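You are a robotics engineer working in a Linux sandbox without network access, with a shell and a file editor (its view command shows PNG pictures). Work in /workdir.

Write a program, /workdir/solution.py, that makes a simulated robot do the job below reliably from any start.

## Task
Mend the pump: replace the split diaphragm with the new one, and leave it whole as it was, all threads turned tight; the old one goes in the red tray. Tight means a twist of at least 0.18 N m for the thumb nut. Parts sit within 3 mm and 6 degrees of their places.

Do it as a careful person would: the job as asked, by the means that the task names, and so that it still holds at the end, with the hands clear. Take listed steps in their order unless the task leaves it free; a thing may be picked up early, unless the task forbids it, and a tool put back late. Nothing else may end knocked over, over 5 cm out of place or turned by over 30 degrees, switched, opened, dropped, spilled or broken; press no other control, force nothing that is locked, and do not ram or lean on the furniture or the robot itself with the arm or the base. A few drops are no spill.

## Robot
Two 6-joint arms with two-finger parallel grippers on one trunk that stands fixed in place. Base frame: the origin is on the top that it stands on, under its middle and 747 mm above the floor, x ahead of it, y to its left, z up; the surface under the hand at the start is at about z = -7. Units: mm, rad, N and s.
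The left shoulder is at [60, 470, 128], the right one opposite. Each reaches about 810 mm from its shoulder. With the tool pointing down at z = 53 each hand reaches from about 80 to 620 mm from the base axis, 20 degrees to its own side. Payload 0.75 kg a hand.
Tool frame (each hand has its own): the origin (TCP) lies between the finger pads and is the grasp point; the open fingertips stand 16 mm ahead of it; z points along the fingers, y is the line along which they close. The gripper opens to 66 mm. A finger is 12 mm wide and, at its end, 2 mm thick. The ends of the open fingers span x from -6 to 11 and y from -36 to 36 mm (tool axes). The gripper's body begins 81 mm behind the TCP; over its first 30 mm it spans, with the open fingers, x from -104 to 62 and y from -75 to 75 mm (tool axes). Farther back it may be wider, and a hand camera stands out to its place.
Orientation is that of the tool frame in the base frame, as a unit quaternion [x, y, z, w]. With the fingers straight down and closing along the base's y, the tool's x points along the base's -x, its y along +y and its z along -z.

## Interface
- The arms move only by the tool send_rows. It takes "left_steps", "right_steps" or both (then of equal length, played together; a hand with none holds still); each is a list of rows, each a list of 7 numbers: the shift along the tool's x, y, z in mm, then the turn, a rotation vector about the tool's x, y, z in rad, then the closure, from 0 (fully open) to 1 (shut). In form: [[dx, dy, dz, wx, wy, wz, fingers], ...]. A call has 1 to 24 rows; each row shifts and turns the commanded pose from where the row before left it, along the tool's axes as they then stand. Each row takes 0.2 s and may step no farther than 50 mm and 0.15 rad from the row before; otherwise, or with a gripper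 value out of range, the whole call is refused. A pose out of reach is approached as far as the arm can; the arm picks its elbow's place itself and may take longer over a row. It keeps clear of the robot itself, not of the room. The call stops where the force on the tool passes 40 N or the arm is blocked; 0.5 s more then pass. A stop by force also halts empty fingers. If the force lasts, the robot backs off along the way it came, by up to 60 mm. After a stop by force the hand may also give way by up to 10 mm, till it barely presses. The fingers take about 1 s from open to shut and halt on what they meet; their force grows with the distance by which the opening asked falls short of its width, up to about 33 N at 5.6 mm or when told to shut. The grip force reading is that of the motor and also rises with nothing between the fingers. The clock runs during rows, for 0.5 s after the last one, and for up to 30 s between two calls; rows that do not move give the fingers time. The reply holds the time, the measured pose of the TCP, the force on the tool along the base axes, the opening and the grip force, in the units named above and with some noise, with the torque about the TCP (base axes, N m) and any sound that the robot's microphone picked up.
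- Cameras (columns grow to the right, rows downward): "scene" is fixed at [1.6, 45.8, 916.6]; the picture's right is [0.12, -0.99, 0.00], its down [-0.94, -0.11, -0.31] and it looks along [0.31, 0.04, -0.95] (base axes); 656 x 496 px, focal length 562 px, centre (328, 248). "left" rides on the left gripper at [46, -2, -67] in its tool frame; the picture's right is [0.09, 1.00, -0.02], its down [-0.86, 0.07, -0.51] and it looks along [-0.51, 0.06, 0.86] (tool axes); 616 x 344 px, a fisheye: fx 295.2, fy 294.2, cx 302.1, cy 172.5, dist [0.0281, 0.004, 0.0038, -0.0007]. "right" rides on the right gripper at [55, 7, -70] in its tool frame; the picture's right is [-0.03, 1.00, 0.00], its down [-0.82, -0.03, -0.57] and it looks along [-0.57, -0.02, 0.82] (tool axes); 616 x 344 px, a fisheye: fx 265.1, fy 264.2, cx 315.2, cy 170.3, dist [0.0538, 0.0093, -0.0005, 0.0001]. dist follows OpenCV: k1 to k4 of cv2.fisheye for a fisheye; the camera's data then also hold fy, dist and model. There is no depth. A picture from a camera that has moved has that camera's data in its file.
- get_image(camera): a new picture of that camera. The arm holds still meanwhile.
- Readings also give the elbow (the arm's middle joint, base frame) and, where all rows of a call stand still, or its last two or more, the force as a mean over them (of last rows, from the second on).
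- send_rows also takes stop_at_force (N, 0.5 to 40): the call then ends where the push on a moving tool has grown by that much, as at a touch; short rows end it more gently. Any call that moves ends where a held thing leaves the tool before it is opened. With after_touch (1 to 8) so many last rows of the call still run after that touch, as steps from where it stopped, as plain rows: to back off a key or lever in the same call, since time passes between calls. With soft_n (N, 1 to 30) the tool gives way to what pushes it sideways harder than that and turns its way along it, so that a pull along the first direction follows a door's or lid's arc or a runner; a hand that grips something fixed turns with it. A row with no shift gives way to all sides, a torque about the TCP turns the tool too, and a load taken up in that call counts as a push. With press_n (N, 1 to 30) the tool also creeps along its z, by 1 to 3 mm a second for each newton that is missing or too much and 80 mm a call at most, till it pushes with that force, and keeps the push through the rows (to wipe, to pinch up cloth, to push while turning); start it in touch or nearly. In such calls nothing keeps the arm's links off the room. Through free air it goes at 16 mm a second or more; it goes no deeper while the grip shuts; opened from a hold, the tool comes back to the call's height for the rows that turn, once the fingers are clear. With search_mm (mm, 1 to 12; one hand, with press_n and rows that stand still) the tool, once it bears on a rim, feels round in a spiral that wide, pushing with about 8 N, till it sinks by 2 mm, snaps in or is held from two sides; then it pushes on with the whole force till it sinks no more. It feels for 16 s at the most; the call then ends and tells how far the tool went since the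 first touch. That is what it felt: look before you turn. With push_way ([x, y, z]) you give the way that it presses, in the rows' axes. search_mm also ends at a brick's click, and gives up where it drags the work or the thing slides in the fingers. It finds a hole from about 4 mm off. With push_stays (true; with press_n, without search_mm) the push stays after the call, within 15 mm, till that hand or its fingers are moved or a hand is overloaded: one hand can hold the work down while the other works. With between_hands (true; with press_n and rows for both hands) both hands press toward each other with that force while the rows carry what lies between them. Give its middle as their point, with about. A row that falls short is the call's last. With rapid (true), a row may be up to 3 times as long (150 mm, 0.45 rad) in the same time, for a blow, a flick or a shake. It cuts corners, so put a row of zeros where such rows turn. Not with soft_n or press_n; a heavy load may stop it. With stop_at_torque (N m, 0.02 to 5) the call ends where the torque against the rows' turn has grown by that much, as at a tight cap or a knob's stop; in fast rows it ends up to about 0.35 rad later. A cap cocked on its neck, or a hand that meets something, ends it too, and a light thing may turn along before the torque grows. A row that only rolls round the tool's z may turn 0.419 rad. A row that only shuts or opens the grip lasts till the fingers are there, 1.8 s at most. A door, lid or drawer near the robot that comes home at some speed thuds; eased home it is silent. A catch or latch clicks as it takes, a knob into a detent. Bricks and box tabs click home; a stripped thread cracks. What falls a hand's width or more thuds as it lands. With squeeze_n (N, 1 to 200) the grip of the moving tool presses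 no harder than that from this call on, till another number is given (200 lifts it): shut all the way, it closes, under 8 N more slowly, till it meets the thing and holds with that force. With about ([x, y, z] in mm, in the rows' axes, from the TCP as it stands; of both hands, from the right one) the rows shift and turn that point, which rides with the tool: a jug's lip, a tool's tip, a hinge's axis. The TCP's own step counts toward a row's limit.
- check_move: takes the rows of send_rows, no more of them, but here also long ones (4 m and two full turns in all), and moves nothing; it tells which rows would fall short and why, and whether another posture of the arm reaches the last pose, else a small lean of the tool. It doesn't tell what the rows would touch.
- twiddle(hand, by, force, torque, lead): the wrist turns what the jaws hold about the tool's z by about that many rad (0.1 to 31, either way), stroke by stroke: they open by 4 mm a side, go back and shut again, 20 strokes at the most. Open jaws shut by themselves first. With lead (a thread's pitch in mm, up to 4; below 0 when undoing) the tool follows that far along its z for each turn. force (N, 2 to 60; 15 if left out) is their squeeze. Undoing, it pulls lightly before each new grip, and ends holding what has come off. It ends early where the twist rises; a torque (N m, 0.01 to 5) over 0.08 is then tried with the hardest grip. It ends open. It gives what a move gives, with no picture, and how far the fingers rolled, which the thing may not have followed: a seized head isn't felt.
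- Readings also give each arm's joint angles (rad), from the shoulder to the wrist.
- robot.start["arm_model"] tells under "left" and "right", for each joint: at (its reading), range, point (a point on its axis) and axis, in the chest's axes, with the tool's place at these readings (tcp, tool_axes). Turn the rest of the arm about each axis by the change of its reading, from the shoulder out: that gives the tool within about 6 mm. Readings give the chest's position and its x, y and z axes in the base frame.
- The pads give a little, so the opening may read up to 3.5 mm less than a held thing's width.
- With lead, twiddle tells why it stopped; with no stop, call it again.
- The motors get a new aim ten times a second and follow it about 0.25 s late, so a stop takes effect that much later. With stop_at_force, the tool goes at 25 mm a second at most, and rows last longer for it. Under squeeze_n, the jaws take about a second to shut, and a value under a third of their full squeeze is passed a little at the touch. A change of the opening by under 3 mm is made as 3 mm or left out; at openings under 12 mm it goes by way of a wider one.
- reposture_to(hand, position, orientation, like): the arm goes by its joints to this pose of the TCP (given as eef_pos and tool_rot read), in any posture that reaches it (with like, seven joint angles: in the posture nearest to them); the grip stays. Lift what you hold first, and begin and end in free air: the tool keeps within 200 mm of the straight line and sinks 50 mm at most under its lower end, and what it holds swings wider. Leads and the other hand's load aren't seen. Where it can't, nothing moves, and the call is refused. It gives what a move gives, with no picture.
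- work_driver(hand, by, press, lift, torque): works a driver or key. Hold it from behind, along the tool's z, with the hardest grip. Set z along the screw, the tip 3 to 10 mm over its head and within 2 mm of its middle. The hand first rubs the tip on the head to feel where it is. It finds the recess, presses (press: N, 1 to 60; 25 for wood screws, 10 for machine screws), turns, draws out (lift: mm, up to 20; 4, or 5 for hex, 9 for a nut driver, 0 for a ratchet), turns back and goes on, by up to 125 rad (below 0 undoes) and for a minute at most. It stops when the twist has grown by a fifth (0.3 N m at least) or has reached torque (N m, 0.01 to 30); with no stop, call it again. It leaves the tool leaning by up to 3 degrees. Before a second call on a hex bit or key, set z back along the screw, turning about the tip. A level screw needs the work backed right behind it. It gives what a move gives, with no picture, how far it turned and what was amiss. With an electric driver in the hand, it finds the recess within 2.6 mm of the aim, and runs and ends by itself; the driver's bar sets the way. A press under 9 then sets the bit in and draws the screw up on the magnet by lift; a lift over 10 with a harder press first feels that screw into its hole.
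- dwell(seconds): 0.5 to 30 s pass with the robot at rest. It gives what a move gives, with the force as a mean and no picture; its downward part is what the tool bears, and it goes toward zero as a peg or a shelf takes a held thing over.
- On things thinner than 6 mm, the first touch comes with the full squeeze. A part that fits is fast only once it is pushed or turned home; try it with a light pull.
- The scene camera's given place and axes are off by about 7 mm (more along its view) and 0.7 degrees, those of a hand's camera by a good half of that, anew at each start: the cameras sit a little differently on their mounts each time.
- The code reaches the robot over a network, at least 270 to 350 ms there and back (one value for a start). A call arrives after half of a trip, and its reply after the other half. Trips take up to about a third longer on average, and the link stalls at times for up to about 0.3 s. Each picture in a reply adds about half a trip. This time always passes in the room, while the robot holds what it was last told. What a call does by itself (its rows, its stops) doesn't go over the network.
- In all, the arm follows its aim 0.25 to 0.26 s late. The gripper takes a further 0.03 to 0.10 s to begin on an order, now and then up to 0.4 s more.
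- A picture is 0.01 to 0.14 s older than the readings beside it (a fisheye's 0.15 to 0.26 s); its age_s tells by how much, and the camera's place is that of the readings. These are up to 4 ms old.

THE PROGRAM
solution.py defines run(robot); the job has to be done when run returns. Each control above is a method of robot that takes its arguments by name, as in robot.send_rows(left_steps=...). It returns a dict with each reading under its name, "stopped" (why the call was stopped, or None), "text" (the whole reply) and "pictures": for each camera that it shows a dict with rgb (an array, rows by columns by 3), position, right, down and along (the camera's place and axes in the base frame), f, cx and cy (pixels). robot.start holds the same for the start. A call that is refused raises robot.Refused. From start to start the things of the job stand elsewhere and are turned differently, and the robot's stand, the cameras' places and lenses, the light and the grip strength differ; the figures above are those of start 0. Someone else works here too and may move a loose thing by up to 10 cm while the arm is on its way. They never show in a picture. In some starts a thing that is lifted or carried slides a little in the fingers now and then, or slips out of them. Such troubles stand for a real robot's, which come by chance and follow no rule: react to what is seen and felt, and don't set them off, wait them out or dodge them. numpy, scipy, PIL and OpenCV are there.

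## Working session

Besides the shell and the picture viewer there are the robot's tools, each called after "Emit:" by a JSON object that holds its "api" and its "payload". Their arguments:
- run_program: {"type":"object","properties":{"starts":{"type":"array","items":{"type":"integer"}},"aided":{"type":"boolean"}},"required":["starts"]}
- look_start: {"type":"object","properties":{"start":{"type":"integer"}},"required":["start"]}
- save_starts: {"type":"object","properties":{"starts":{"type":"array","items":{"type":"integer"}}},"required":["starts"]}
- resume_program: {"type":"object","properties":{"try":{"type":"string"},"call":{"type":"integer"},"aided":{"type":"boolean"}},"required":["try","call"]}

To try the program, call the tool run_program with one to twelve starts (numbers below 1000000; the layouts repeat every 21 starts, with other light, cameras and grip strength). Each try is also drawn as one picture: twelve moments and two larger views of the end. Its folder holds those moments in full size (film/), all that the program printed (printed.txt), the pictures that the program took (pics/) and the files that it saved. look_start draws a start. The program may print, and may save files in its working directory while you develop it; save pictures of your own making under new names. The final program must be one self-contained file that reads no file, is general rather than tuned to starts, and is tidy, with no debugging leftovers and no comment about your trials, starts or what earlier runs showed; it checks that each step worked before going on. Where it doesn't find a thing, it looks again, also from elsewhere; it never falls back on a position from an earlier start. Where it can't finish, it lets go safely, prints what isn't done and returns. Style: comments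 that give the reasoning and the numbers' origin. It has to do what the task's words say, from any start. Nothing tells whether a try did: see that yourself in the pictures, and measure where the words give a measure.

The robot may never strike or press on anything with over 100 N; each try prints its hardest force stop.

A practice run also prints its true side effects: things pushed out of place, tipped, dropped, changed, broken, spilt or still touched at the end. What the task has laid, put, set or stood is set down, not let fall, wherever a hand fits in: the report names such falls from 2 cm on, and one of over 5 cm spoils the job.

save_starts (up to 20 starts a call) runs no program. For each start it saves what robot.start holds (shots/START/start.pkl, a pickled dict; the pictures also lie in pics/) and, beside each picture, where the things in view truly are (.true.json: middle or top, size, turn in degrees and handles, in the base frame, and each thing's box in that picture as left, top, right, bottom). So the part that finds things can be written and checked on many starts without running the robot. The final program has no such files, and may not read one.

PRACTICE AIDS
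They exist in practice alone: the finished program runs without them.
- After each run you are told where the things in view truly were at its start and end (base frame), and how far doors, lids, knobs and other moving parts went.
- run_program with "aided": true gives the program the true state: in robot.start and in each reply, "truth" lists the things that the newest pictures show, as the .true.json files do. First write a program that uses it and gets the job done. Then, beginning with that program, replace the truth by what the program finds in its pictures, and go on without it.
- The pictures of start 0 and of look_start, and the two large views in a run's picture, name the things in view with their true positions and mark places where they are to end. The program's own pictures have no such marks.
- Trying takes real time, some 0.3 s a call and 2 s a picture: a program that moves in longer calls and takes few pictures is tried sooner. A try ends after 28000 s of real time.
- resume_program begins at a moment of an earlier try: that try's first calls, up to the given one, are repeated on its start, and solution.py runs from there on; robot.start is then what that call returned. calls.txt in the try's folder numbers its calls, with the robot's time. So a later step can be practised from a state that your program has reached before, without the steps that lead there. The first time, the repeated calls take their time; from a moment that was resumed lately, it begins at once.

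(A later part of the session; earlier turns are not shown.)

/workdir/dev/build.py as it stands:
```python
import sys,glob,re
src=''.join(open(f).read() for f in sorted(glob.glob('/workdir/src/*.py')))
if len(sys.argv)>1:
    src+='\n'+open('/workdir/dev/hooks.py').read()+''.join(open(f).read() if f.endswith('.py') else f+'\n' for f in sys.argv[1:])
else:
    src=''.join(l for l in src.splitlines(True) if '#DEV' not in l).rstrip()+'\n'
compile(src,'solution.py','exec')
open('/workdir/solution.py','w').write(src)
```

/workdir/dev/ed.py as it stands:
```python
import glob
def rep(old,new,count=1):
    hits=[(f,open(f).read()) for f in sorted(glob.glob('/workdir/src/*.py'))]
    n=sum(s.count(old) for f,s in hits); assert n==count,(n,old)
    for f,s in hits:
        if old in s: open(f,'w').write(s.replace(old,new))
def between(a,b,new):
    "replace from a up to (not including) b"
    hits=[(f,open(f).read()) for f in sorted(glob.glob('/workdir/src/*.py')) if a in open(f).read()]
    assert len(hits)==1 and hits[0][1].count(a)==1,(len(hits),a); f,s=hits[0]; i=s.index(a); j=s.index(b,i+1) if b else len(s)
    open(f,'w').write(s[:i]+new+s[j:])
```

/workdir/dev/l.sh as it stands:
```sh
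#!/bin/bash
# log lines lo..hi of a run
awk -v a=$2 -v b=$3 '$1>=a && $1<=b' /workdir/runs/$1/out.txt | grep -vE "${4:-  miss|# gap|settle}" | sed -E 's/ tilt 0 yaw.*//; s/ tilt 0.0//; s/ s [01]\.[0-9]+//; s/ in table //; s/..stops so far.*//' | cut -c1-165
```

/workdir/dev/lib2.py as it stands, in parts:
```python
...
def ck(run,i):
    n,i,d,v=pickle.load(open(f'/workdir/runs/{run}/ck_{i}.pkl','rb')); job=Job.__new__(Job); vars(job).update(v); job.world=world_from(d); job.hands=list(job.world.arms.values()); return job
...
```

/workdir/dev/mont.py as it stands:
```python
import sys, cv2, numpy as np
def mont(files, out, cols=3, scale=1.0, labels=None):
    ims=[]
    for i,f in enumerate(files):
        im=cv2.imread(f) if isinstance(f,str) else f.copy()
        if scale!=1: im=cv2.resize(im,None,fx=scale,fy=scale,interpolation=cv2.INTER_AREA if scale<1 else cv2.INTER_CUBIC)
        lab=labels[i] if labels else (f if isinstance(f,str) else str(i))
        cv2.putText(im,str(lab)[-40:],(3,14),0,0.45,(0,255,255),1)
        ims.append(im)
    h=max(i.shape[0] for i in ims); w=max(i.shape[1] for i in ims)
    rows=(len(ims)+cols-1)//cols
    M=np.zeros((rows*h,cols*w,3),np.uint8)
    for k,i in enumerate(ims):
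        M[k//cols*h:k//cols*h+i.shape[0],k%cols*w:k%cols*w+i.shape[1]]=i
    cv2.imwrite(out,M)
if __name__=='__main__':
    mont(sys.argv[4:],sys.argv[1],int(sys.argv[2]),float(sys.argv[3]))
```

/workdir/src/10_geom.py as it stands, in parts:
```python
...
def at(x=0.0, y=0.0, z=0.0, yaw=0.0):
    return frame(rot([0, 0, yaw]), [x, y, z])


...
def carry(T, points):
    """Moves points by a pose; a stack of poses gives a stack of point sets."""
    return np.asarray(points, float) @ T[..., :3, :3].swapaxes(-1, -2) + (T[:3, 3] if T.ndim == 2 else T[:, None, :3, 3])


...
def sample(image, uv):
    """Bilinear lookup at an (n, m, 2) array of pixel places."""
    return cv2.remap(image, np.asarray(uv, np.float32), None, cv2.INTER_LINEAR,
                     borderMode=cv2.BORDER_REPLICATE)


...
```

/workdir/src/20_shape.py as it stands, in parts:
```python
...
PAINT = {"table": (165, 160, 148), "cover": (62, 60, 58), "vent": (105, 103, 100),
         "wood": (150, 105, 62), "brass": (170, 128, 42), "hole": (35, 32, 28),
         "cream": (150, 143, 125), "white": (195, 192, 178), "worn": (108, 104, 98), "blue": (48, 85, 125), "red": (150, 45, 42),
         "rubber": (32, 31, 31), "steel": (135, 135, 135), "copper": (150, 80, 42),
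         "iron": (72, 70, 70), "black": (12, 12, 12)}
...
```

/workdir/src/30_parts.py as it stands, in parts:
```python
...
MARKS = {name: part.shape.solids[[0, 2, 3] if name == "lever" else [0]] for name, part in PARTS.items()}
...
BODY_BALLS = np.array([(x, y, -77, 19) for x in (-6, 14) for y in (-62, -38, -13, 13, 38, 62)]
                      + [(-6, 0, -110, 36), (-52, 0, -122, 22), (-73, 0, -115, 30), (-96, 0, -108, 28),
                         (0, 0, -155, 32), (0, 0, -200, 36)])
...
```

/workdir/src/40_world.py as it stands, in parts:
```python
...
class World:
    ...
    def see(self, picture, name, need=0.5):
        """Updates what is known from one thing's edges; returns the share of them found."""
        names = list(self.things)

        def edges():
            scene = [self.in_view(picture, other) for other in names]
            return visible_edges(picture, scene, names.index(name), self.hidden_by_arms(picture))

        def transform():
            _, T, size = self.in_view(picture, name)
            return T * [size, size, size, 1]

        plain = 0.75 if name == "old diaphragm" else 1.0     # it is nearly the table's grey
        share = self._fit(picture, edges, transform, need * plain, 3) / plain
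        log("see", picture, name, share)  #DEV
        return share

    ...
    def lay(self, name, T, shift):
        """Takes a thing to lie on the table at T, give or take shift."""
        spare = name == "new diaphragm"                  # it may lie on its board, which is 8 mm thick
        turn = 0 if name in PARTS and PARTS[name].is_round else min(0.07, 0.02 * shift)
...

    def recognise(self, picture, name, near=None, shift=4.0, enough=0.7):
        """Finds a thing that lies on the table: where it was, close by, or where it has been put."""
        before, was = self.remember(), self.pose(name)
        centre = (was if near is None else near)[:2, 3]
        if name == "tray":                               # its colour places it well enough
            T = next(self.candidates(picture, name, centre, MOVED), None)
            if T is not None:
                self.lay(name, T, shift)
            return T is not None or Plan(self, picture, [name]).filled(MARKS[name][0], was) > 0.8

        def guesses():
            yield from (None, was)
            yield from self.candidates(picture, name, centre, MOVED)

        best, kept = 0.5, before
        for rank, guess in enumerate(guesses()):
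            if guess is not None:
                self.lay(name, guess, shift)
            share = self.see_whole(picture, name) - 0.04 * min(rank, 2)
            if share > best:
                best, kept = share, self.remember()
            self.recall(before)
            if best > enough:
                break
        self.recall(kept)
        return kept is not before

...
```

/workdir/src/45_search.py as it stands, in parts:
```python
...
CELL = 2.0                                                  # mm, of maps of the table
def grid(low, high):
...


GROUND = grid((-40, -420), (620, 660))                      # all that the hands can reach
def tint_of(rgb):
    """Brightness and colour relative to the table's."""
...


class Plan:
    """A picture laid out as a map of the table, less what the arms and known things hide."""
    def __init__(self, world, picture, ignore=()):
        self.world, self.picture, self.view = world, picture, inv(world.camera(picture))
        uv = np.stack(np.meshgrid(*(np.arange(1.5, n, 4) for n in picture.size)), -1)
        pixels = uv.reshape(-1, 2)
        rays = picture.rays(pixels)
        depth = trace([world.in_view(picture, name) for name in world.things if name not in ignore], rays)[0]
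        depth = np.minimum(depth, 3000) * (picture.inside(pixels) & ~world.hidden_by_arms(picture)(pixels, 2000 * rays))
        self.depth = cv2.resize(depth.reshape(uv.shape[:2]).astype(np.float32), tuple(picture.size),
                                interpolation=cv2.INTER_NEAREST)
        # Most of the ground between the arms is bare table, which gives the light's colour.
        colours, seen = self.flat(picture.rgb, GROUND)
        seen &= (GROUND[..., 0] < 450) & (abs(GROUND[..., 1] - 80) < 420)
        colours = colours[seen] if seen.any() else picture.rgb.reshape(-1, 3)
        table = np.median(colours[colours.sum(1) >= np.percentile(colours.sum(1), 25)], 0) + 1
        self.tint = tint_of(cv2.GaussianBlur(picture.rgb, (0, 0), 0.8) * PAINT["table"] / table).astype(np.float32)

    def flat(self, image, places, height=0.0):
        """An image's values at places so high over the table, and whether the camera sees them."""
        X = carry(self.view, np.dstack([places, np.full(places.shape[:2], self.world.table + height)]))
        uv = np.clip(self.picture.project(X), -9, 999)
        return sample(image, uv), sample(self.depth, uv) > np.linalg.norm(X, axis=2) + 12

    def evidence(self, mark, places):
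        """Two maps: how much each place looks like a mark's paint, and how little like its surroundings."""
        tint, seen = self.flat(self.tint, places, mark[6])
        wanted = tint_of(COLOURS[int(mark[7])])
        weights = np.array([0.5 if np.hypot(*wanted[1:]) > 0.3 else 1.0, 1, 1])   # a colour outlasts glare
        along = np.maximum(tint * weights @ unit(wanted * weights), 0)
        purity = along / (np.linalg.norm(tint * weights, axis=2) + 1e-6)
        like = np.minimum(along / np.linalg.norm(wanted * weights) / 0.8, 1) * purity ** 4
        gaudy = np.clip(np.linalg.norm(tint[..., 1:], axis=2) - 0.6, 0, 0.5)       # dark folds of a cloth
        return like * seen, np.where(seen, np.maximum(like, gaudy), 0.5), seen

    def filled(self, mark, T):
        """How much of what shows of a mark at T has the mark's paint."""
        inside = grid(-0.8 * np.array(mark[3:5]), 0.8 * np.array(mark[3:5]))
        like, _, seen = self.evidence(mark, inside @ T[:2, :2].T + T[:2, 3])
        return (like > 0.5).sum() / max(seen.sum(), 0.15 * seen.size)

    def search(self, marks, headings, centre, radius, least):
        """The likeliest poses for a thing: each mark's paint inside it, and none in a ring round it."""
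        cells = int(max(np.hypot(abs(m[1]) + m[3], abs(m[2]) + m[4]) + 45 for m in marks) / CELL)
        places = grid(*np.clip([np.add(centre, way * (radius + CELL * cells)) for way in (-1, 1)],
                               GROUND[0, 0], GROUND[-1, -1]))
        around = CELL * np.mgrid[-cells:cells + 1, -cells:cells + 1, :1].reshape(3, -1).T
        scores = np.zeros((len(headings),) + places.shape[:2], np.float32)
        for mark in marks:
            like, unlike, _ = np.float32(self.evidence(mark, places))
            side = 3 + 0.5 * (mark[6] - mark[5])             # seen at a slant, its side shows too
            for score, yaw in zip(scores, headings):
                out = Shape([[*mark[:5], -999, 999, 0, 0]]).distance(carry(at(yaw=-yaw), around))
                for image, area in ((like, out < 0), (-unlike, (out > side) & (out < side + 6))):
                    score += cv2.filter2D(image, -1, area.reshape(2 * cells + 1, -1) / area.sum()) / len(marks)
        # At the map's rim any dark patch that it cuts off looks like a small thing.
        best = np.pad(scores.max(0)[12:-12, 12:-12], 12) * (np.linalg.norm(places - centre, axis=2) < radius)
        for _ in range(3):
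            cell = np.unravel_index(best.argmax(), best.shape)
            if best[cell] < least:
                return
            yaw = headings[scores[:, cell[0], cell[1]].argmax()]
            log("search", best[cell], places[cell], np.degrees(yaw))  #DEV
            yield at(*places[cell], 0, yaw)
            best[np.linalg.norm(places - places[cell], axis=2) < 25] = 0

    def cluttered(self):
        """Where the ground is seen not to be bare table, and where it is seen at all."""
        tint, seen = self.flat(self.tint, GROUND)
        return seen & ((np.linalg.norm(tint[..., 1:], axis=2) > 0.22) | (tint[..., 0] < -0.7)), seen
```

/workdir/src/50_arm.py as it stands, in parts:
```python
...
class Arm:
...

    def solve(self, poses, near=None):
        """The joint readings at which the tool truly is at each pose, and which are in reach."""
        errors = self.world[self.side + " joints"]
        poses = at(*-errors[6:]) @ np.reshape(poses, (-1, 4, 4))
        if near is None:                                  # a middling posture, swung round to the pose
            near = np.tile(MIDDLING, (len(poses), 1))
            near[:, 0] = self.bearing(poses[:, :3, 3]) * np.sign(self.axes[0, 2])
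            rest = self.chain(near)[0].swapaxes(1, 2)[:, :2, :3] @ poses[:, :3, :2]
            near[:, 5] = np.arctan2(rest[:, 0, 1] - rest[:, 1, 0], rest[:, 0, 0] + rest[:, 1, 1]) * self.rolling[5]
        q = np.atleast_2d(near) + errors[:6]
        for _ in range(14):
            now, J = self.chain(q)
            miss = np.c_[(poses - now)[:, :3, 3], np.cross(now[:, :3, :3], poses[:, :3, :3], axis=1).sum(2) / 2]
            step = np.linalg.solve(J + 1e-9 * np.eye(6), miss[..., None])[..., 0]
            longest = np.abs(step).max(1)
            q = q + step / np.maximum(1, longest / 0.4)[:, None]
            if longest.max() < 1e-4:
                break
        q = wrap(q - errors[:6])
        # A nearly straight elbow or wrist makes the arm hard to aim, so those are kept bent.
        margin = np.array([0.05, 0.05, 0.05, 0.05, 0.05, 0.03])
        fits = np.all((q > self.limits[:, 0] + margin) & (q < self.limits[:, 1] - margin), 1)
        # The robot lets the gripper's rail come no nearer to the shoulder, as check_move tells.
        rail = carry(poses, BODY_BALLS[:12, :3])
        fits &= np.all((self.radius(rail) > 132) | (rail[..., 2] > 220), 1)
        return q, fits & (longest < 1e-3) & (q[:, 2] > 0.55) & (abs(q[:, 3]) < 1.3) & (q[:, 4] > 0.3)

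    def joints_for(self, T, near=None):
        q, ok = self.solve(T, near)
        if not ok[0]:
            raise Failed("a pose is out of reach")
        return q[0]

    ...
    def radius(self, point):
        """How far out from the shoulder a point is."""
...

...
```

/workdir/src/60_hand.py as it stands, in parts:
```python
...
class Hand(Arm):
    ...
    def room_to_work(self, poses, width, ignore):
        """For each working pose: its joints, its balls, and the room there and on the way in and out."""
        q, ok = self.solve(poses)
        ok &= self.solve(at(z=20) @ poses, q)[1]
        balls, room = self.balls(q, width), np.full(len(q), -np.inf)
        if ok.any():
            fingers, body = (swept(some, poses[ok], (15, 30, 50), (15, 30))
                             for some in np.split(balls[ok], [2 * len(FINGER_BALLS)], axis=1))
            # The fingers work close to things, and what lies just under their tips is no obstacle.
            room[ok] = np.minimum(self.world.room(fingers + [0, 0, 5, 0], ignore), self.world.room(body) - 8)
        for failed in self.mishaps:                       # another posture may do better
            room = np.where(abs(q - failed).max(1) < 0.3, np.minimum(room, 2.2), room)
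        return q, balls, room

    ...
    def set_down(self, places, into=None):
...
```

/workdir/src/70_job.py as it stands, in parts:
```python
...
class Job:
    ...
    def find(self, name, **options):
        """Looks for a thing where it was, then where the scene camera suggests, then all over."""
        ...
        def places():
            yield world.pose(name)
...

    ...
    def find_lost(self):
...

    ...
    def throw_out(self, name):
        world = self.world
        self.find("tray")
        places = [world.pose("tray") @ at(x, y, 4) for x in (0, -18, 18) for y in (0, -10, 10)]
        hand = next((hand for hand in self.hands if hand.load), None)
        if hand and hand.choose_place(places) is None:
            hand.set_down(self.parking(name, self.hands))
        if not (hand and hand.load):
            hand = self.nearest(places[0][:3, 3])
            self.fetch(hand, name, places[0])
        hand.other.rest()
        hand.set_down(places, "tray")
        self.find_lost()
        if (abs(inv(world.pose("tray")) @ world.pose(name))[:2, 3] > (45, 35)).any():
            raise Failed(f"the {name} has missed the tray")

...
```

```bash
cd /workdir/dev && python3 - <<'E'
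from lib2 import *
j=ck('050_start21',2); print(j.hands[0].limits.T)
from ed import *
rep('''    def solve(self, poses, near=None):
        """The joint readings at which the tool truly is at each pose, and which are in reach."""''',
'''    def solve(self, poses, near=None, planning=False):
        """The joint readings at which the tool truly is at each pose, and which are in reach. Plans
        keep some reach to spare, for a closer look will shift them."""''')
between('''        margin = np.array([0.05, 0.05, 0.05, 0.05, 0.05, 0.03])''','''    def joints_for''',
'''        low = np.maximum(self.limits[:, 0], [-np.pi, -np.pi, 0.43, -1.42, 0.18, -np.pi])
        high = np.minimum(self.limits[:, 1], [np.pi, np.pi, np.pi, 1.42, np.pi, np.pi])
        margin = np.array([0.07, 0.07, 0.12, 0.12, 0.12, 0.25]) if planning else 0.02
        fits = np.all((q > low + margin) & (q < high - margin), 1) & (longest < 1e-3)
        # The robot lets the gripper's rail come no nearer to the shoulder, as check_move tells.
        rail = carry(poses, BODY_BALLS[:12, :3])
        return q, fits & np.all((self.radius(rail) > 131 + 6 * planning) | (rail[..., 2] > 220), 1)

''')
rep('''        q, ok = self.solve(poses)
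        ok &= self.solve(at(z=20) @ poses, q)[1]''','''        q, ok = self.solve(poses, planning=True)
        ok &= self.solve(at(z=20) @ poses, q, planning=True)[1]''')
rep('''            q, ok = self.solve(poses)
            ok &= poses''','''            q, ok = self.solve(poses, planning=True)
            ok &= poses''')
between('''        # Most of the ground between the arms is bare''','''    def flat(self''',
'''        self.rgb = cv2.GaussianBlur(picture.rgb, (0, 0), 0.8)
        self.light = self.find_light(GROUND[::4, ::4])

    def find_light(self, places):
        """A map of how bare table looks. Most of the ground between the arms is that, and the light
        changes only slowly from place to place, so what departs from its surroundings is left out."""
        colours, seen = self.flat(self.rgb + 1, places)
        between = seen & (places[..., 0] < 450) & (abs(places[..., 1] - 80) < 420)
        some = colours[between] if between.any() else colours.reshape(-1, 3)
        light = typical = np.median(some[some.sum(1) >= np.percentile(some.sum(1), 25)], 0)
        for _ in range(6):
            off = (tint_of(colours) - tint_of(light)) / [0.35, 0.12, 0.12]
            weight = seen * np.exp(-(off ** 2).sum(2))
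            sums = cv2.GaussianBlur(np.dstack([weight[..., None] * colours, weight]), (0, 0), 5)
            light = (sums[..., :3] + 0.02 * typical) / (sums[..., 3:] + 0.02)
        return cv2.resize(np.float32(light), GROUND.shape[1::-1])

    def tint(self, places, height=0.0):
        """How places so high over the table differ from bare table, and whether the camera sees them."""
        colours, seen = self.flat(self.rgb, places, height)
        return tint_of(colours * PAINT["table"] / sample(self.light, (places - GROUND[0, 0])[..., ::-1] / CELL)), seen

''')
rep("self.flat(self.tint, places, mark[6])","self.tint(places, mark[6])")
rep("self.flat(self.tint, GROUND)","self.tint(GROUND)")
E
OMP_NUM_THREADS=1 python3 surv.py ra
```

```text
[[-3.05 -1.82  0.03 -3.05 -1.83 -3.05]
 [ 3.05  1.22  3.11  3.05  2.2   3.05]]
r22 | pump 0.79* 0.45* 0.44* | leaf 0.65* 0.54* 0.52* | tray 0.95* 0.59* 0.58* | new  0.89* 0.38 0.34
r3 | pump 0.76* 0.44* 0.41* | leaf 0.71* 0.55* 0.50* | tray 0.84* 0.55* | new  0.89* 0.38 0.37
r4 | pump 0.75* 0.51* 0.40* | leaf 0.73* 0.54* 0.52* | tray 0.93* 0.57* 0.53* | new  0.81* 0.44 0.43
r5 | pump 0.68* 0.47* 0.40* | leaf 0.66* 0.51* 0.49 | tray 0.82* 0.51* 0.51* | new  0.83* 0.41 0.39
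r7 | pump 0.71* 0.41* 0.40* | leaf 0.71* 0.52* 0.50* | tray 0.85* | new  0.91* 0.52 0.40
r8 | pump 0.77* 0.47 0.45* | leaf 0.66* 0.56* 0.49 | tray 0.85* 0.55* 0.55* | new  0.74* 0.36* 0.36
r9 | pump 0.73* 0.48* 0.42* | leaf 0.71* 0.55* 0.53* | tray 0.77* 0.51* | new  0.87* 0.33 0.31
r10 | pump 0.77* 0.46* 0.44* | leaf 0.73* 0.53* 0.51* | tray 0.90* 0.58* 0.55* | new  0.91* 0.42 0.35
r12 | pump 0.63* 0.47* 0.46* | leaf 0.61* 0.53* 0.52* | tray 0.91* 0.60* 0.53* | new  0.92* 0.29 0.20
r21 | pump 0.64* 0.41* 0.38* | leaf 0.67* 0.53* 0.44* | tray 0.92* 0.54* 0.54* | new  0.89* 0.43 0.39
r23 | pump 0.70* 0.41* 0.37 | leaf 0.69* 0.50* 0.49 | tray 0.85* | new  0.91* 0.37 0.36
r31 | pump 0.64* 0.49* 0.40 | leaf 0.65* 0.52* 0.50 | tray 0.79* 0.52* | new  0.80* 0.39 0.30
r33 | pump 0.76* 0.46* 0.42* | leaf 0.62* 0.50* 0.49* | tray 0.95* 0.56* 0.56* | new  0.91* 0.46 0.36
pump ok 13.0 / 13 true [0.63 0.73] false [0.   0.43]
leaflet ok 13.0 / 13 true [0.62 0.67] false [0.  0.5]
tray ok 13.0 / 13 true [0.78 0.85] false [0. 0.]
new diaphragm ok 13.0 / 13 true [0.78 0.89] false [0.39 0.48]
```

```bash
cd /workdir && dev/l.sh 050_start9 350 386 "  miss|# gap|settle|examine" | cut -c1-140; dev/l.sh 050_start9 506 512 "  miss|# gap|settle|examine"| cut -c1-140;  dev/l.sh 050_start33 470 488 "  miss|# gap|settle|examine"| cut -c1-140; python3 dev/mont.py view/a.jpg 2 0.55 runs/050_start9/ov/0358.jpg runs/050_start9/ov/0383.jpg runs/050_start9/ov/0510.jpg runs/050_start33/ov/0479.jpg
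```

```text
350    see old diaphragm 1.22 |u| 1.1 at [155.3  77.6  32.8] yaw 54.8 in right [13.6  0.  28.5] | err [-3.7  1.6  0.5]
351 779.5s r move<draw_clear 9 [152.3  73.1 115.7] F [ 0.  -3.3 -3.8] Mz 0.05 w 5.0 hold 20.6  
352 781.3s l press<back_off 5 [171.4 114.8  23. ] F [-0.9  2.3  1. ] Mz 0.13 w 0.0   
353 783.8s l move<back_off 8 [191.9 150.9  65.1] F [ 3.4 -4.9 -2.3] Mz 0.04 w 0.0   
353 ## STEP 9 put the old diaphragm in the tray t 783.8 cpu 53
354 789.1s l go<rest 22 [260.9 581.8 220. ] F [4.9 0.7 2. ] Mz -0.01 w 0.0   
355 793.5s r go<views 17 [ 290.2 -246.5  116.6] F [5.5 6.2 1.5] Mz -0.01 w 5.0   
356 # search 0.53 [ 270. -100.] -70.0
357 797.7s r go<set_down 12 [ 267.4 -102.8  123. ] F [ 1.  -0.7  0.3] Mz -0.01 w 5.0   
358    see old diaphragm 1.25 |u| 0.4 at [267.8 -99.3  90.8] yaw 80.4 tilt 0.5 in right [13.5  0.  28.6] | err [-3.1  1.6 -0.4] tilt 1 yaw -
358 # FAILED the tray is not where it was
360 803.5s r go<set_down 16 [  79.9 -126.8  119.8] F [-1.2  8.1  0.6] Mz -0.09 w 5.0   
361    see old diaphragm 1.19 |u| 0.3 at [  82.2 -122.7   88.2] yaw 60.4 tilt 1.8 in right [13.5  0.  28.6] | err [-3.1  2.  -0.1] tilt 2 ya
361 # place [  80.  -126.    -1.5] 0.0
362 807.3s r move<set_down 11 [  79.4 -128.5   35.7] F [-0.6  1.5  0.3] Mz 0.04 w 5.0   
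363 809.2s r sink<touch_down 5 [  80.4 -128.8   32.1] F [-0.2  1.3  1.5] Mz -0.06 w 4.8   
364 811.1s r sink<touch_down 5 [  81.3 -129.5   29.6] F [ 0.9 -0.7  4.3] Mz -0.02 w 4.8   
365 813.1s r sink<touch_down 5 [  81.8 -129.    29.6] F [-2.  -0.7  5.4] Mz -0.14 w 5.0   
365 # ground -0.31
366 815.1s r press<set_down 5 [  82.3 -128.5   29.6] F [ 2.3 -1.4 -0.2] Mz 0.12 w 4.8   
367 816.5s r open<set_down 2 [  82.  -129.1   29.4] F [ 0.7 -2.8 -1.4] Mz 0.13 w 21.8   
368 819.0s r move<back_off 7 [  69.2 -147.6   68.8] F [-1.3  1.4 -4.1] Mz 0.09 w 21.8   
369    see old diaphragm 1.23 |u| 1.0 at [  84.2 -126.4   -1.9] yaw 60.2 | err [-3.8  1.6 -0.2]
370 821.5s r open<looks_at 2 [  69.9 -146.9   69.3] F [-0.2  3.4 -2.3] Mz 0.01 w 65.9   
371 823.6s r go<views 6 [  51.4 -157.2  117.1] F [ 0.6 -5.6 -3.3] Mz 0.01 w 65.9   
373 827.4s r go<views 12 [  81.3 -167.9  121.9] F [-0.3  3.8 -0.8] Mz -0.01 w 65.9   
375 831.2s r go<views 11 [ 129.  -136.8  128.8] F [-2.9 -5.8 -2.3] Mz -0.06 w 65.9   
376 # search 0.8 [  78.2 -128.4] 60.16
376    see old diaphragm 1.25 |u| 1.4 at [  83.4 -126.8   -0.6] yaw 60.2 | err [-4.6  1.2  1.2]
376    see old diaphragm 1.19 |u| 1.3 at [  84.4 -126.    -2.3] yaw 60.2 | err [-3.6  2.  -0.5]
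376    see old diaphragm 1.29 |u| 1.2 at [  84.5 -125.9   -2.6] yaw 60.2 | err [-3.5  2.1 -0.9]
377 834.2s r go<views 7 [ 287.1 -100.3  154.2] F [-4.7 -6.8 -3.5] Mz -0.02 w 65.9   
378 # search 0.78 [ 252. -102.] -146.0
379 837.0s r open<reach_for 2 [ 286.9 -100.3  154.9] F [-5.3 -9.9 -3.6] Mz -0.03 w 22.6   
380 840.1s r go<reach_for 11 [  85.8 -121.3   99.5] F [0.6 6.9 0.5] Mz 0.03 w 22.6   
381    see old diaphragm 0.88 |u| 0.6 at [  84.6 -125.8   -2.5] yaw 60.2 | err [-3.4  2.2 -0.8]
382 843.1s r move<reach_for 7 [  85.1 -123.1   50.4] F [-0.3 -4.7  1.1] Mz 0.04 w 22.6   
383    see old diaphragm 0.00 |u| 0.0 at [  84.6 -125.8   -2.5] yaw 60.2 | err [  7.6 -87.8  -0.8]
383    see old diaphragm 0.00 |u| 0.0 at [  84.6 -125.8   -1.6] yaw 60.2 | err [  7.6 -87.8   0.2]
383 # search 0.71 [ 74.  -41.8] 60.16
383    see old diaphragm 1.26 |u| 1.3 at [ 73.2 -36.8  -1.7] yaw 60.2 | err [-3.8  1.2  0.1]
383 # FAILED the old diaphragm has moved
384 846.2s r move<back_off 8 [  84.7 -124.4  109.2] F [ 0.5  0.3 -3.3] Mz 0.02 w 22.6   
385 848.1s r open<looks_at 2 [  84.6 -124.4  109.2] F [-0.5  0.6 -4.2] Mz 0.0 w 65.9   
386 850.0s r go<views 5 [ 72.6 -78.5 122.2] F [0.9 6.4 0. ] Mz 0.03 w 65.9   
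506    see cover 0.99 |u| 1.1 at [ 25.4 192.   -1.3] yaw -134.5 | err [-3.6  2.   1. ]
507 1081.7s l move<reach_for 6 [ 24.4 190.6  50.2] F [-1.2 -1.5  2.4] Mz 0.04 w 65.9   
508 1083.7s l open<pinch 2 [ 24.5 190.2  50.2] F [-0.2 -1.8  6.6] Mz 0.0 w 61.0   
509 1086.7s l move<lift 11 [ 25.3 191.3  72.2] F [-1.3 -2.  -6. ] Mz -0.01 w 61.3   
510    see cover 0.23 |u| 3.1 at [ 26.7 192.7  21. ] yaw -134.3 tilt 0.2 in left [ 1.9 -0.  51.6] | err [-3.3  1.6 12.3]
510    see cover 0.94 |u| 3.5 at [ 26.9 192.9  10.3] yaw -134.3 tilt 0.4 in left [ 2.2  0.  62.2] | err [-3.2  1.7  1.6]
511 1089.5s l move<lift 6 [ 24.6 191.1  61. ] F [1.3 1.  4.6] Mz 0.05 w 61.3   
511 # FAILED the cover does not come up with the fingers
512 1091.5s l open<free_hands 2 [ 24.7 191.1  60.9] F [-0.1 -3.8  1.7] Mz 0.02 w 65.9   
470 952.8s r go<views 12 [120.   -9.7 113.2] F [ -0.9 -11.8  -3. ] Mz 0.07 w 66.0   
472 956.7s r go<views 13 [161.6   1.5 124.6] F [-1.2 -2.9  0.1] Mz 0.03 w 66.0   
473 # search 0.39 [134.7 -25.8] 60.0
473    see old diaphragm 0.89 |u| 1.8 at [141.3 -26.1   1.2] yaw 60.0 | err [2.3 1.9 0.9]
473    see old diaphragm 0.87 |u| 1.5 at [142.2 -25.2  -0.7] yaw 60.0 | err [ 3.2  2.8 -1. ]
473    see old diaphragm 0.98 |u| 0.2 at [142.3 -25.2  -0.7] yaw 60.0 | err [ 3.3  2.8 -1. ]
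474 959.2s r go<views 5 [250.  -70.  146.5] F [3.9 6.  0.6] Mz 0.06 w 66.0   
475 # search 0.76 [236. -84.] -74.0
476 962.0s r open<reach_for 2 [249.8 -70.8 146.8] F [-1.8 -1.9 -3.6] Mz 0.0 w 22.2   
477 967.7s r go<reach_for 24 [144.1 -23.7  98.9] F [-0.8 -1.9  2.4] Mz -0.05 w 22.2   
478 968.9s r go<reach_for 2 [143.4 -24.2  97.6] F [-2.1 -4.9 -0.8] Mz 0.01 w 22.2   
479    see old diaphragm 0.44 |u| 0.7 at [142.3 -25.2  -0.7] yaw 60.0 | err [ 3.3  2.8 -1. ]
479    see old diaphragm 0.46 |u| 0.1 at [142.3 -25.2  -0.6] yaw 60.0 | err [ 3.3  2.8 -0.9]
479 # search 0.41 [58.  28.8] 60.0
479    see old diaphragm 0.10 |u| 1.7 at [58.  28.8 -0.6] yaw 60.0 | err [-81.   56.8  -0.9]
479 # FAILED the old diaphragm is not where it was
480 972.0s r move<back_off 8 [143.8 -21.7 159.6] F [ 0.9 -1.  -4.5] Mz -0.02 w 22.2   
481 973.8s r open<looks_at 2 [143.6 -22.  160.3] F [-0.1 -2.2 -3.9] Mz 0.01 w 65.6   
482 976.0s r go<views 7 [148.2 -60.3 115.2] F [1.8 8.2 0.5] Mz -0.02 w 65.6   
484 979.3s r go<views 10 [182.1 -25.1 110.5] F [-1.3 -2.7  0.8] Mz 0.02 w 65.6   
486 984.8s r go<views 21 [146.4  21.8 118.7] F [0.6 1.8 2.1] Mz -0.02 w 65.6   
487 # search 0.26 [140.3 -33.2] 60.0
487    see old diaphragm 1.04 |u| 1.8 at [142.3 -26.7   0.3] yaw 60.0 | err [3.3 1.3 0. ]
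487    see old diaphragm 1.08 |u| 1.2 at [142.4 -25.7  -1.1] yaw 60.0 | err [ 3.4  2.3 -1.4]
487    see old diaphragm 1.02 |u| 0.4 at [142.2 -25.8  -1.1] yaw 60.0 | err [ 3.2  2.2 -1.4]
488 988.0s r go<views 8 [232.2 -81.  146.7] F [ 4.3 10.2  1.8] Mz 0.01 w 65.6   
```

View /workdir/view/a.jpg

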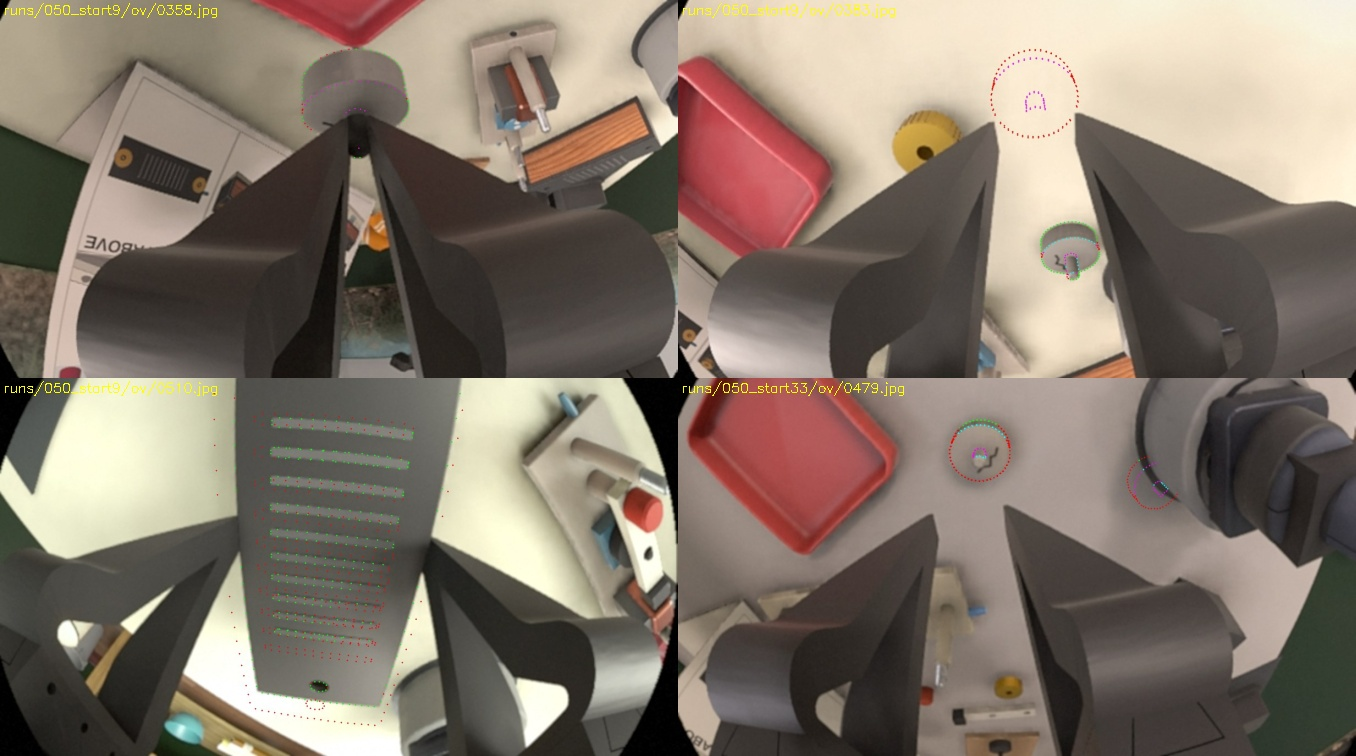

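```bash
cd /workdir/dev && python3 - <<'E'
from ed import *
between('''    def filled(self, mark, T):''','''    def search(self''','''    def missing(self, mark, T):
        """How much of what shows of a mark at T lacks the mark's paint; a mere corner counts for less."""
        inside = grid(-0.8 * np.array(mark[3:5]), 0.8 * np.array(mark[3:5]))
        like, _, seen = self.evidence(mark, inside @ T[:2, :2].T + T[:2, 3])
        return (seen & (like < 0.5)).sum() / max(seen.sum(), 0.3 * seen.size)

''')
rep(".filled(MARKS[name][0], was) > 0.8",".missing(MARKS[name][0], was) < 0.25")
rep('plain = 0.75 if name','plain = 0.67 if name')
rep('''        hand.set_down(places, "tray")
        self.find_lost()
''','''        hand.set_down(places, "tray")
        self.find("tray")
        self.find_lost()
''')
E
cd /workdir; python3 dev/build.py "MAXFAIL=6"; cat dev/dryall.sh; timeout 550 bash dev/dryall.sh "(0,1,6,8,11,13,14,15,16,18,19)"
```

```text
cd /workdir/dev; export OMP_NUM_THREADS=1 OPENBLAS_NUM_THREADS=1; (timeout 570 python3 dry.py "list($1)[::2]" $2 > /tmp/d0 2>&1 & timeout 570 python3 dry.py "list($1)[1::2]" $2 > /tmp/d1 2>&1; wait); cat /tmp/d0 /tmp/d1
0 [220.  36.] -74 n:l51/2.6^5 f:r13/6.0^8 k:l27@0^5 o:l22@40^8 n:l36/2.9^5 f:r50/3.4^5 538 147 56s
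6 [358.  62.] -82 n:l43/3.1^5 f:r38/5.8^8 k:l29@0^5 o:l28@43^8 n:l64/5.8^8 f:r55/3.7^5 570 150 49s
11 [370.  86.] -66 n:l32/2.6^3 f:l29/5.5^8 k:l28@-0^8 o:r26@-33^8 n:l64/5.8^8 f:l25/5.2^8 541 143 52s
14 [242. 170.] -14 n:l30/1.8^8 f:l35/5.2^8 k:l30@-0^8 o:l29@44^8 n:l14/6.0^8 f:l29/2.6^5 564 145 62s
16 [280.  50.] -94 n:l42/3.4^5 f:r36/6.0^8 k:l35@0^5 o:l29@44^8 n:l61/6.0^8 f:r53/3.4^5 563 139 77s
19 [218. 124.] -82 n:l50/3.1^5 f:r26/5.8^8 k:l29@0^8 o:l27@43^8 n:l71/6.0^8 f:r51/3.4^5 545 145 57s
1 [202. 202.] -54 MOVE[206.  84.]-20 n:l49/3.7^5 f:r39/5.8^8 k:l24@-0^8 o:l23@42^8 n:l16/5.8^8 f:r31/4.5^5 MOVE[202. 202.]-54 577 158 53s
8 [336. 320.] -94 MOVE[200. 108.]-160 n:l41/3.9^5 f:r16/5.8^8 k:l24@0^8 o:r18@-31^5 n:l38/4.2^5 f:r26/3.7^5 MOVE[336. 320.]-94 589 162 53s
13 [222. 114.] -78 n:l46/2.9^5 f:r17/5.8^8 k:l28@-0^5 o:r25@-32^8 n:l77/5.8^8 f:r26/3.4^5 536 142 57s
15 [342.  76.] -154 n:l44/4.5^5 f:r26/3.1^5 k:l26@0^5 o:r25@-33^8 n:l64/5.8^8 f:r28/3.1^5 548 142 67s
18 [250.  54.] -74 n:l48/2.9^5 f:r26/6.0^8 k:l23@-0^8 o:l27@43^8 n:l72/6.0^8 f:r36/3.7^5 554 147 75s
```

```bash
cd /workdir/dev && python3 - <<'E'
from ed import *
between('''    def missing(self, mark, T):''','''    def search(self''','''    def filled(self, mark, T):
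        """The shares of a mark at T that are seen to have its paint, and seen not to."""
        inside = grid(-0.8 * np.array(mark[3:5]), 0.8 * np.array(mark[3:5]))
        like, _, seen = self.evidence(mark, inside @ T[:2, :2].T + T[:2, 3])
        return (like > 0.5).mean(), (seen & (like <= 0.5)).mean()

''')
between('''            if T is not None:
                self.lay(name, T, shift)
            return T is not None or''','''        def guesses():''','''            if T is not None:
                self.lay(name, T, shift)
                return True
            # Past a load little of it shows; that little must not speak against its being there.
            red, other = Plan(self, picture, [name]).filled(MARKS[name][0], was)
            return other < max(red / 3, 0.08) and (near is None or red > 0.15)

''')
E
cd /workdir; python3 dev/build.py "MAXFAIL=6"
```

```text
(no output)
```

Emit:
{"api": "run_program", "payload": {"starts": [31,21,32,207,27,36], "aided": true}}

```text
start 31: the program ran to its end; ended at 1764 s after 797 calls; force stops 0; side effects: none; picture: runs/052_start31/film.png
truly, at the start (base frame, mm): 
truly, at the end (base frame, mm): air pump middle [232.0, 133.0, 29.0], turned -96.0 degrees; pump cover middle [231.0, 126.0, 29.0], turned -96.0 degrees; thumb nut middle [237.0, 191.0, 58.0], turned -50.0 degrees; thumb nut middle [225.0, 64.0, 59.0], turned 28.0 degrees; split diaphragm middle [302.0, -109.0, 10.0], turned 2.0 degrees; scrap top [303.0, -105.0, -1.0], turned -119.0 degrees; teal t-shirt middle [320.0, -399.0, 30.0], its own corners (two of the hem, then the upper outer ends) [[334.0, -462.0, -4.0], [296.0, -404.0, -4.0], [349.0, -296.0, -4.0], [363.0, -381.0, -4.0]], the middle of its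 top edge [344.0, -387.0, 72.0], 17% lying open; orange towel middle [496.0, 566.0, 16.0], its own corners [[406.0, 591.0, -4.0], [432.0, 495.0, -4.0], [491.0, 445.0, -2.0], [600.0, 624.0, -4.0]], 23% lying open; temple leaflet middle [209.0, -944.0, 128.0], turned -100.0 degrees; sponge filter leaflet middle [411.0, -979.0, 128.0], turned -100.0 degrees
337 the old diaphragm does not come down on the table
395 the tray has moved
483 the lever is not where it was
The pump is mended, both nuts are tight, and the old diaphragm is in the tray.

start 21: the program ran to its end; ended at 1711 s after 800 calls; force stops 0; side effects: none; picture: runs/052_start21/film.png
truly, at the start (base frame, mm): air pump middle [225.0, 37.0, 27.0], turned -74.0 degrees; pump cover middle [226.0, 32.0, 27.0], turned -74.0 degrees; new diaphragm middle [301.0, 301.0, 4.0], turned 143.0 degrees; thumb nut middle [208.0, 93.0, 57.0], turned -32.0 degrees; thumb nut middle [244.0, -30.0, 58.0], turned -79.0 degrees; scrap top [379.0, -33.0, -3.0], turned 60.0 degrees; red tray middle [379.0, -33.0, 3.0], turned 60.0 degrees; teal t-shirt middle [295.0, -407.0, 28.0], its own corners (two of the hem, then the upper outer ends) [[305.0, -471.0, -6.0], [271.0, -411.0, -6.0], [329.0, -307.0, -6.0], [338.0, -393.0, -6.0]], the middle of its top edge [319.0, -397.0, 70.0], 17% lying open; air pump leaflet middle [590.0, 83.0, 126.0], turned -101.0 degrees; spares board middle [410.0, 329.0, -3.0], turned -56.0 degrees
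truly, at the end (base frame, mm): air pump middle [222.0, 45.0, 27.0], turned -78.0 degrees; pump cover middle [223.0, 40.0, 27.0], turned -78.0 degrees; thumb nut middle [210.0, 102.0, 56.0], turned -51.0 degrees; thumb nut middle [237.0, -23.0, 56.0], turned -26.0 degrees; split diaphragm middle [375.0, -29.0, 7.0], turned 156.0 degrees; scrap top [371.0, -26.0, -3.0], turned 61.0 degrees; teal t-shirt middle [295.0, -407.0, 28.0], its own corners (two of the hem, then the upper outer ends) [[305.0, -471.0, -6.0], [271.0, -411.0, -6.0], [329.0, -307.0, -6.0], [338.0, -393.0, -6.0]], the middle of its top edge [319.0, -397.0, 70.0], 17% lying open; orange towel middle [527.0, 546.0, 14.0], its own corners [[438.0, 576.0, -6.0], [459.0, 478.0, -6.0], [515.0, 425.0, -4.0], [633.0, 597.0, -6.0]], 23% lying open; spares board middle [410.0, 329.0, -3.0], turned -56.0 degrees; temple leaflet middle [153.0, -945.0, 126.0], turned -103.0 degrees; sponge filter leaflet middle [352.0, -992.0, 126.0], turned -103.0 degrees
511 the cover is not where it was
The pump is mended, both nuts are tight, and the old diaphragm is in the tray.

start 32: the program ran to its end; ended at 1610 s after 706 calls; force stops 0; side effects: none; picture: runs/052_start32/film.png
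truly, at the start (base frame, mm): 
truly, at the end (base frame, mm): 
210 the far nut does not come down on the table
The pump is mended, both nuts are tight, and the old diaphragm is in the tray.

start 207: the program ran to its end; ended at 1582 s after 697 calls; force stops 0; side effects: none; picture: runs/052_start207/film.png
truly, at the start (base frame, mm): 
truly, at the end (base frame, mm): 
377 the pump is not where it was
The pump is mended, both nuts are tight, and the old diaphragm is in the tray.

start 27: the program ran to its end; ended at 1798 s after 803 calls; force stops 0; side effects: none; picture: runs/052_start27/film.png
truly, at the start (base frame, mm): 
truly, at the end (base frame, mm): 
329 the tray has moved
The pump is mended, both nuts are tight, and the old diaphragm is in the tray.

start 36: the program ran to its end; ended at 1606 s after 751 calls; force stops 0; side effects: none; picture: runs/052_start36/film.png
truly, at the start (base frame, mm): 
truly, at the end (base frame, mm): 
The pump is mended, both nuts are tight, and the old diaphragm is in the tray.
```

```bash
cd /workdir; X="  miss|# gap|settle|examine"; dev/l.sh 052_start31 325 339 "$X" | cut -c1-150; echo; dev/l.sh 052_start31 386 396 "$X" | grep -E "search|FAIL"; dev/l.sh 052_start31 481 484 "$X" | cut -c1-150; echo; dev/l.sh 052_start21 509 512 "$X"| cut -c1-150; echo; dev/l.sh 052_start32 202 211 "$X"| cut -c1-150; echo; dev/l.sh 052_start207 375 378 "$X"| cut -c1-150; echo; dev/l.sh 052_start27 325 330 "$X"| grep -E "search|FAIL";  grep -h "# tight" runs/05[02]*/out.txt | cut -d' ' -f4- | tr '\n' ';'; python3 dev/mont.py view/a.jpg 3 0.42 runs/052_start31/ov/033[0-7].jpg runs/052_start31/ov/0483.jpg runs/052_start21/ov/0511.jpg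 runs/052_start207/ov/0377.jpg runs/052_start27/ov/032[79].jpg runs/052_start32/ov/020[3-9].jpg
```

```text
325 761.8s r press<back_off 5 [232.4  80.4  55.7] F [-0.7 -1.5  0.3] Mz 0.09 w 0.0   
326 764.3s r move<back_off 8 [265.9  54.5  98.5] F [ 7.9 12.1 -0.6] Mz 0.19 w 0.0   
326 ## STEP 9 put the old diaphragm in the tray t 764.3 cpu 57
327 766.3s r open<looks_at 2 [265.9  54.5  99. ] F [-2.8 -4.3 -3.6] Mz -0.15 w 65.9   
328 768.9s r go<views 8 [ 305.8 -108.4  153.3] F [4.5 6.3 0.2] Mz -0.04 w 65.9   
329 # search 0.89 [ 298. -102.] -118.0
330 774.4s r go<rest 18 [ 258.3 -573.2  234.1] F [ 4.6 -1.9  1.6] Mz -0.03 w 65.9   
331 777.9s l go<set_down 13 [ 293.  -101.6  113.1] F [-4.8 17.  -3.5] Mz -0.04 w 4.4   
332    see old diaphragm 1.49 |u| 0.7 at [ 299.  -105.    86.7] yaw 152.0 tilt 0.8 in left [-1.7  0.  27.5] | err [  61.  -239.9   71. ]
333 782.0s l move<set_down 11 [ 294.5 -102.8   41.7] F [-6.5 19.9 -0.7] Mz -0.06 w 4.4   
334 783.9s l sink<touch_down 5 [ 294.5 -103.    34.7] F [  4.5 -11.5   2.2] Mz 0.05 w 4.4   
335 785.7s l sink<touch_down 5 [ 294.7 -103.4   32.3] F [-1.8  5.4  0.5] Mz 0.02 w 4.4   
336 787.6s l sink<touch_down 5 [ 294.9 -104.    29.8] F [ 0.2 -0.9  1.1] Mz 0.03 w 4.4   
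337 789.5s l sink<touch_down 5 [ 295.1 -104.4   26.4] F [  3.1 -10.2   3.2] Mz 0.05 w 4.4   
337 # FAILED the old diaphragm does not come down on the table
338 791.4s l move<draw_clear 5 [ 294.9 -107.5   53.6] F [-0.4  0.1 -2.6] Mz 0.01 w 4.4   

395 # search 0.57 [ 292. -104.] -206.0
395 # FAILED the tray has moved
481    see lever 0.94 |u| 0.5 at [256.3 329.   -4.7] yaw -120.2 | err [-10.1   3.1  -0.2]
482 1080.4s l move<reach_for 7 [254.8 327.4  36.1] F [-0.4 -0.9  2.8] Mz 0.04 w 31.4   
483    see lever 0.00 |u| 0.0 at [256.3 329.   -4.7] yaw -120.2 | err [-10.1   3.1  -0.2]
483    see lever 0.00 |u| 0.0 at [256.3 329.   -4.6] yaw -120.2 | err [-10.1   3.1  -0.2]
483 # search 0.34 [336.3 305. ] -40.24
483    see lever 0.29 |u| 3.6 at [336.3 305.   -4.6] yaw -40.2 | err [ 68.4 -21.2  -0.2]
483 # search 0.3 [276.3 341. ] -200.24
483    see lever 0.12 |u| 0.8 at [276.3 341.   -4.6] yaw 159.8 | err [10.5 13.6 -0.2]
483 # search 0.22 [224.3 257. ] -92.24
483    see lever 0.29 |u| 2.9 at [224.3 257.   -4.6] yaw -92.2 | err [-42.6 -68.8  -0.2]
483 # FAILED the lever is not where it was
484 1085.1s l move<back_off 8 [254.  327.1  95.5] F [ 1.1 -1.  -3.6] Mz 0.01 w 31.4   

509 1058.1s l go<reach_for 24 [296.2 212.6 113.2] F [ 6.2 -6.7 -0.8] Mz -0.07 w 66.0   
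510 1059.3s l go<reach_for 2 [295.9 212.8 113.2] F [ 4.3 -6.2  0.4] Mz -0.06 w 66.0   
511    see cover 0.01 |u| 0.1 at [293.4 215.3  -5.8] yaw -15.1 | err [ 71.4 -21.7   1.4]
511    see cover 0.10 |u| 2.5 at [293.4 215.3  -6.3] yaw -15.1 | err [ 71.4 -21.7   0.9]
511 # FAILED the cover is not where it was
512 1062.8s l move<back_off 8 [295.2 213.8 171.1] F [ 0.  -1.1 -2. ] Mz -0.02 w 66.0   

202 491.1s r press<back_off 5 [306.5 128.   69.5] F [ 1.  10.3  0.4] Mz -0.11 w 0.0   
203 493.6s r move<back_off 8 [264.6 112.8 114.8] F [ 1.9 13.4 -0.6] Mz -0.06 w 0.0   
205 500.6s r go<go 24 [ 386.4 -382.7  200. ] F [9.2 4.7 2.2] Mz 0.06 w 0.0   
206 503.7s r go<go 11 [ 260.  -576.4  235.1] F [ 6.3 -3.   4.1] Mz -0.03 w 0.0   
207 509.2s l go<go 23 [209.9 166.6 104.1] F [ 5.3 -9.3 -1.1] Mz 0.01 w 23.8   
208    see far nut 1.00 |u| 0.4 at [209.2 166.7  86.6] yaw -59.9 tilt 1.8 in left [ 0.8  0.  17.4] 
208 # place [206. 168.  -4.] 0.0
209 513.2s l move<set_down 11 [207.5 164.2  24.1] F [ 0.2 -0.7  2.1] Mz 0.0 w 23.8   
210 515.0s l sink<touch_down 5 [207.1 164.9  23.1] F [-1.8  3.2  1.5] Mz 0.05 w 23.8   
210 # FAILED the far nut does not come down on the table
211 516.7s l move<draw_clear 4 [206.3 165.5  38.1] F [ 0.9 -1.8 -3.6] Mz 0.05 w 23.8   

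375 868.4s l move<draw_clear 3 [353.4 191.4  37.8] F [ 4.5 -3.6 -2. ] Mz 0.01 w 16.2   
376 871.1s l go<insert 9 [257.9  71.4  99.8] F [-4.   9.4 -2.9] Mz -0.01 w 16.2   
377    see lever 0.86 |u| 0.7 at [257.   74.1  82.5] yaw -73.7 tilt 0.5 in left [ 2.8 -0.  17.4] | err [ -96.4 -113.6   89.9]
377    see pump 0.50 |u| 1.2 at [261.1  65.5  -4.6] yaw -73.2 | err [-1.8  9.6  2.3]
377    see pump 0.50 |u| 0.5 at [261.   65.6  -4.6] yaw -73.2 | err [-1.8  9.7  2.3]
377 # FAILED the pump is not where it was
378 875.3s l move<draw_clear 3 [256.   70.1 101.1] F [ 0.9 -0.6 -3.7] Mz 0.01 w 16.2   

329 # search 0.52 [ 310. -154.] 46.0
329 # FAILED the tray has moved
0.33 0.15;0.39 0.62;0.27 0.48;0.35 1.04;0.35 -0.19;0.44 0.23;0.35 -0.44;0.35 0.14;0.33 -0.36;0.37 0.09;0.36 0.56;0.37 0.28;0.3 0.7;0.34 0.06;0.33 0.48;0.33 0.43;0.26 0.57;0.37 0.55;0.28 -0.57;0.35 -0.56;
```

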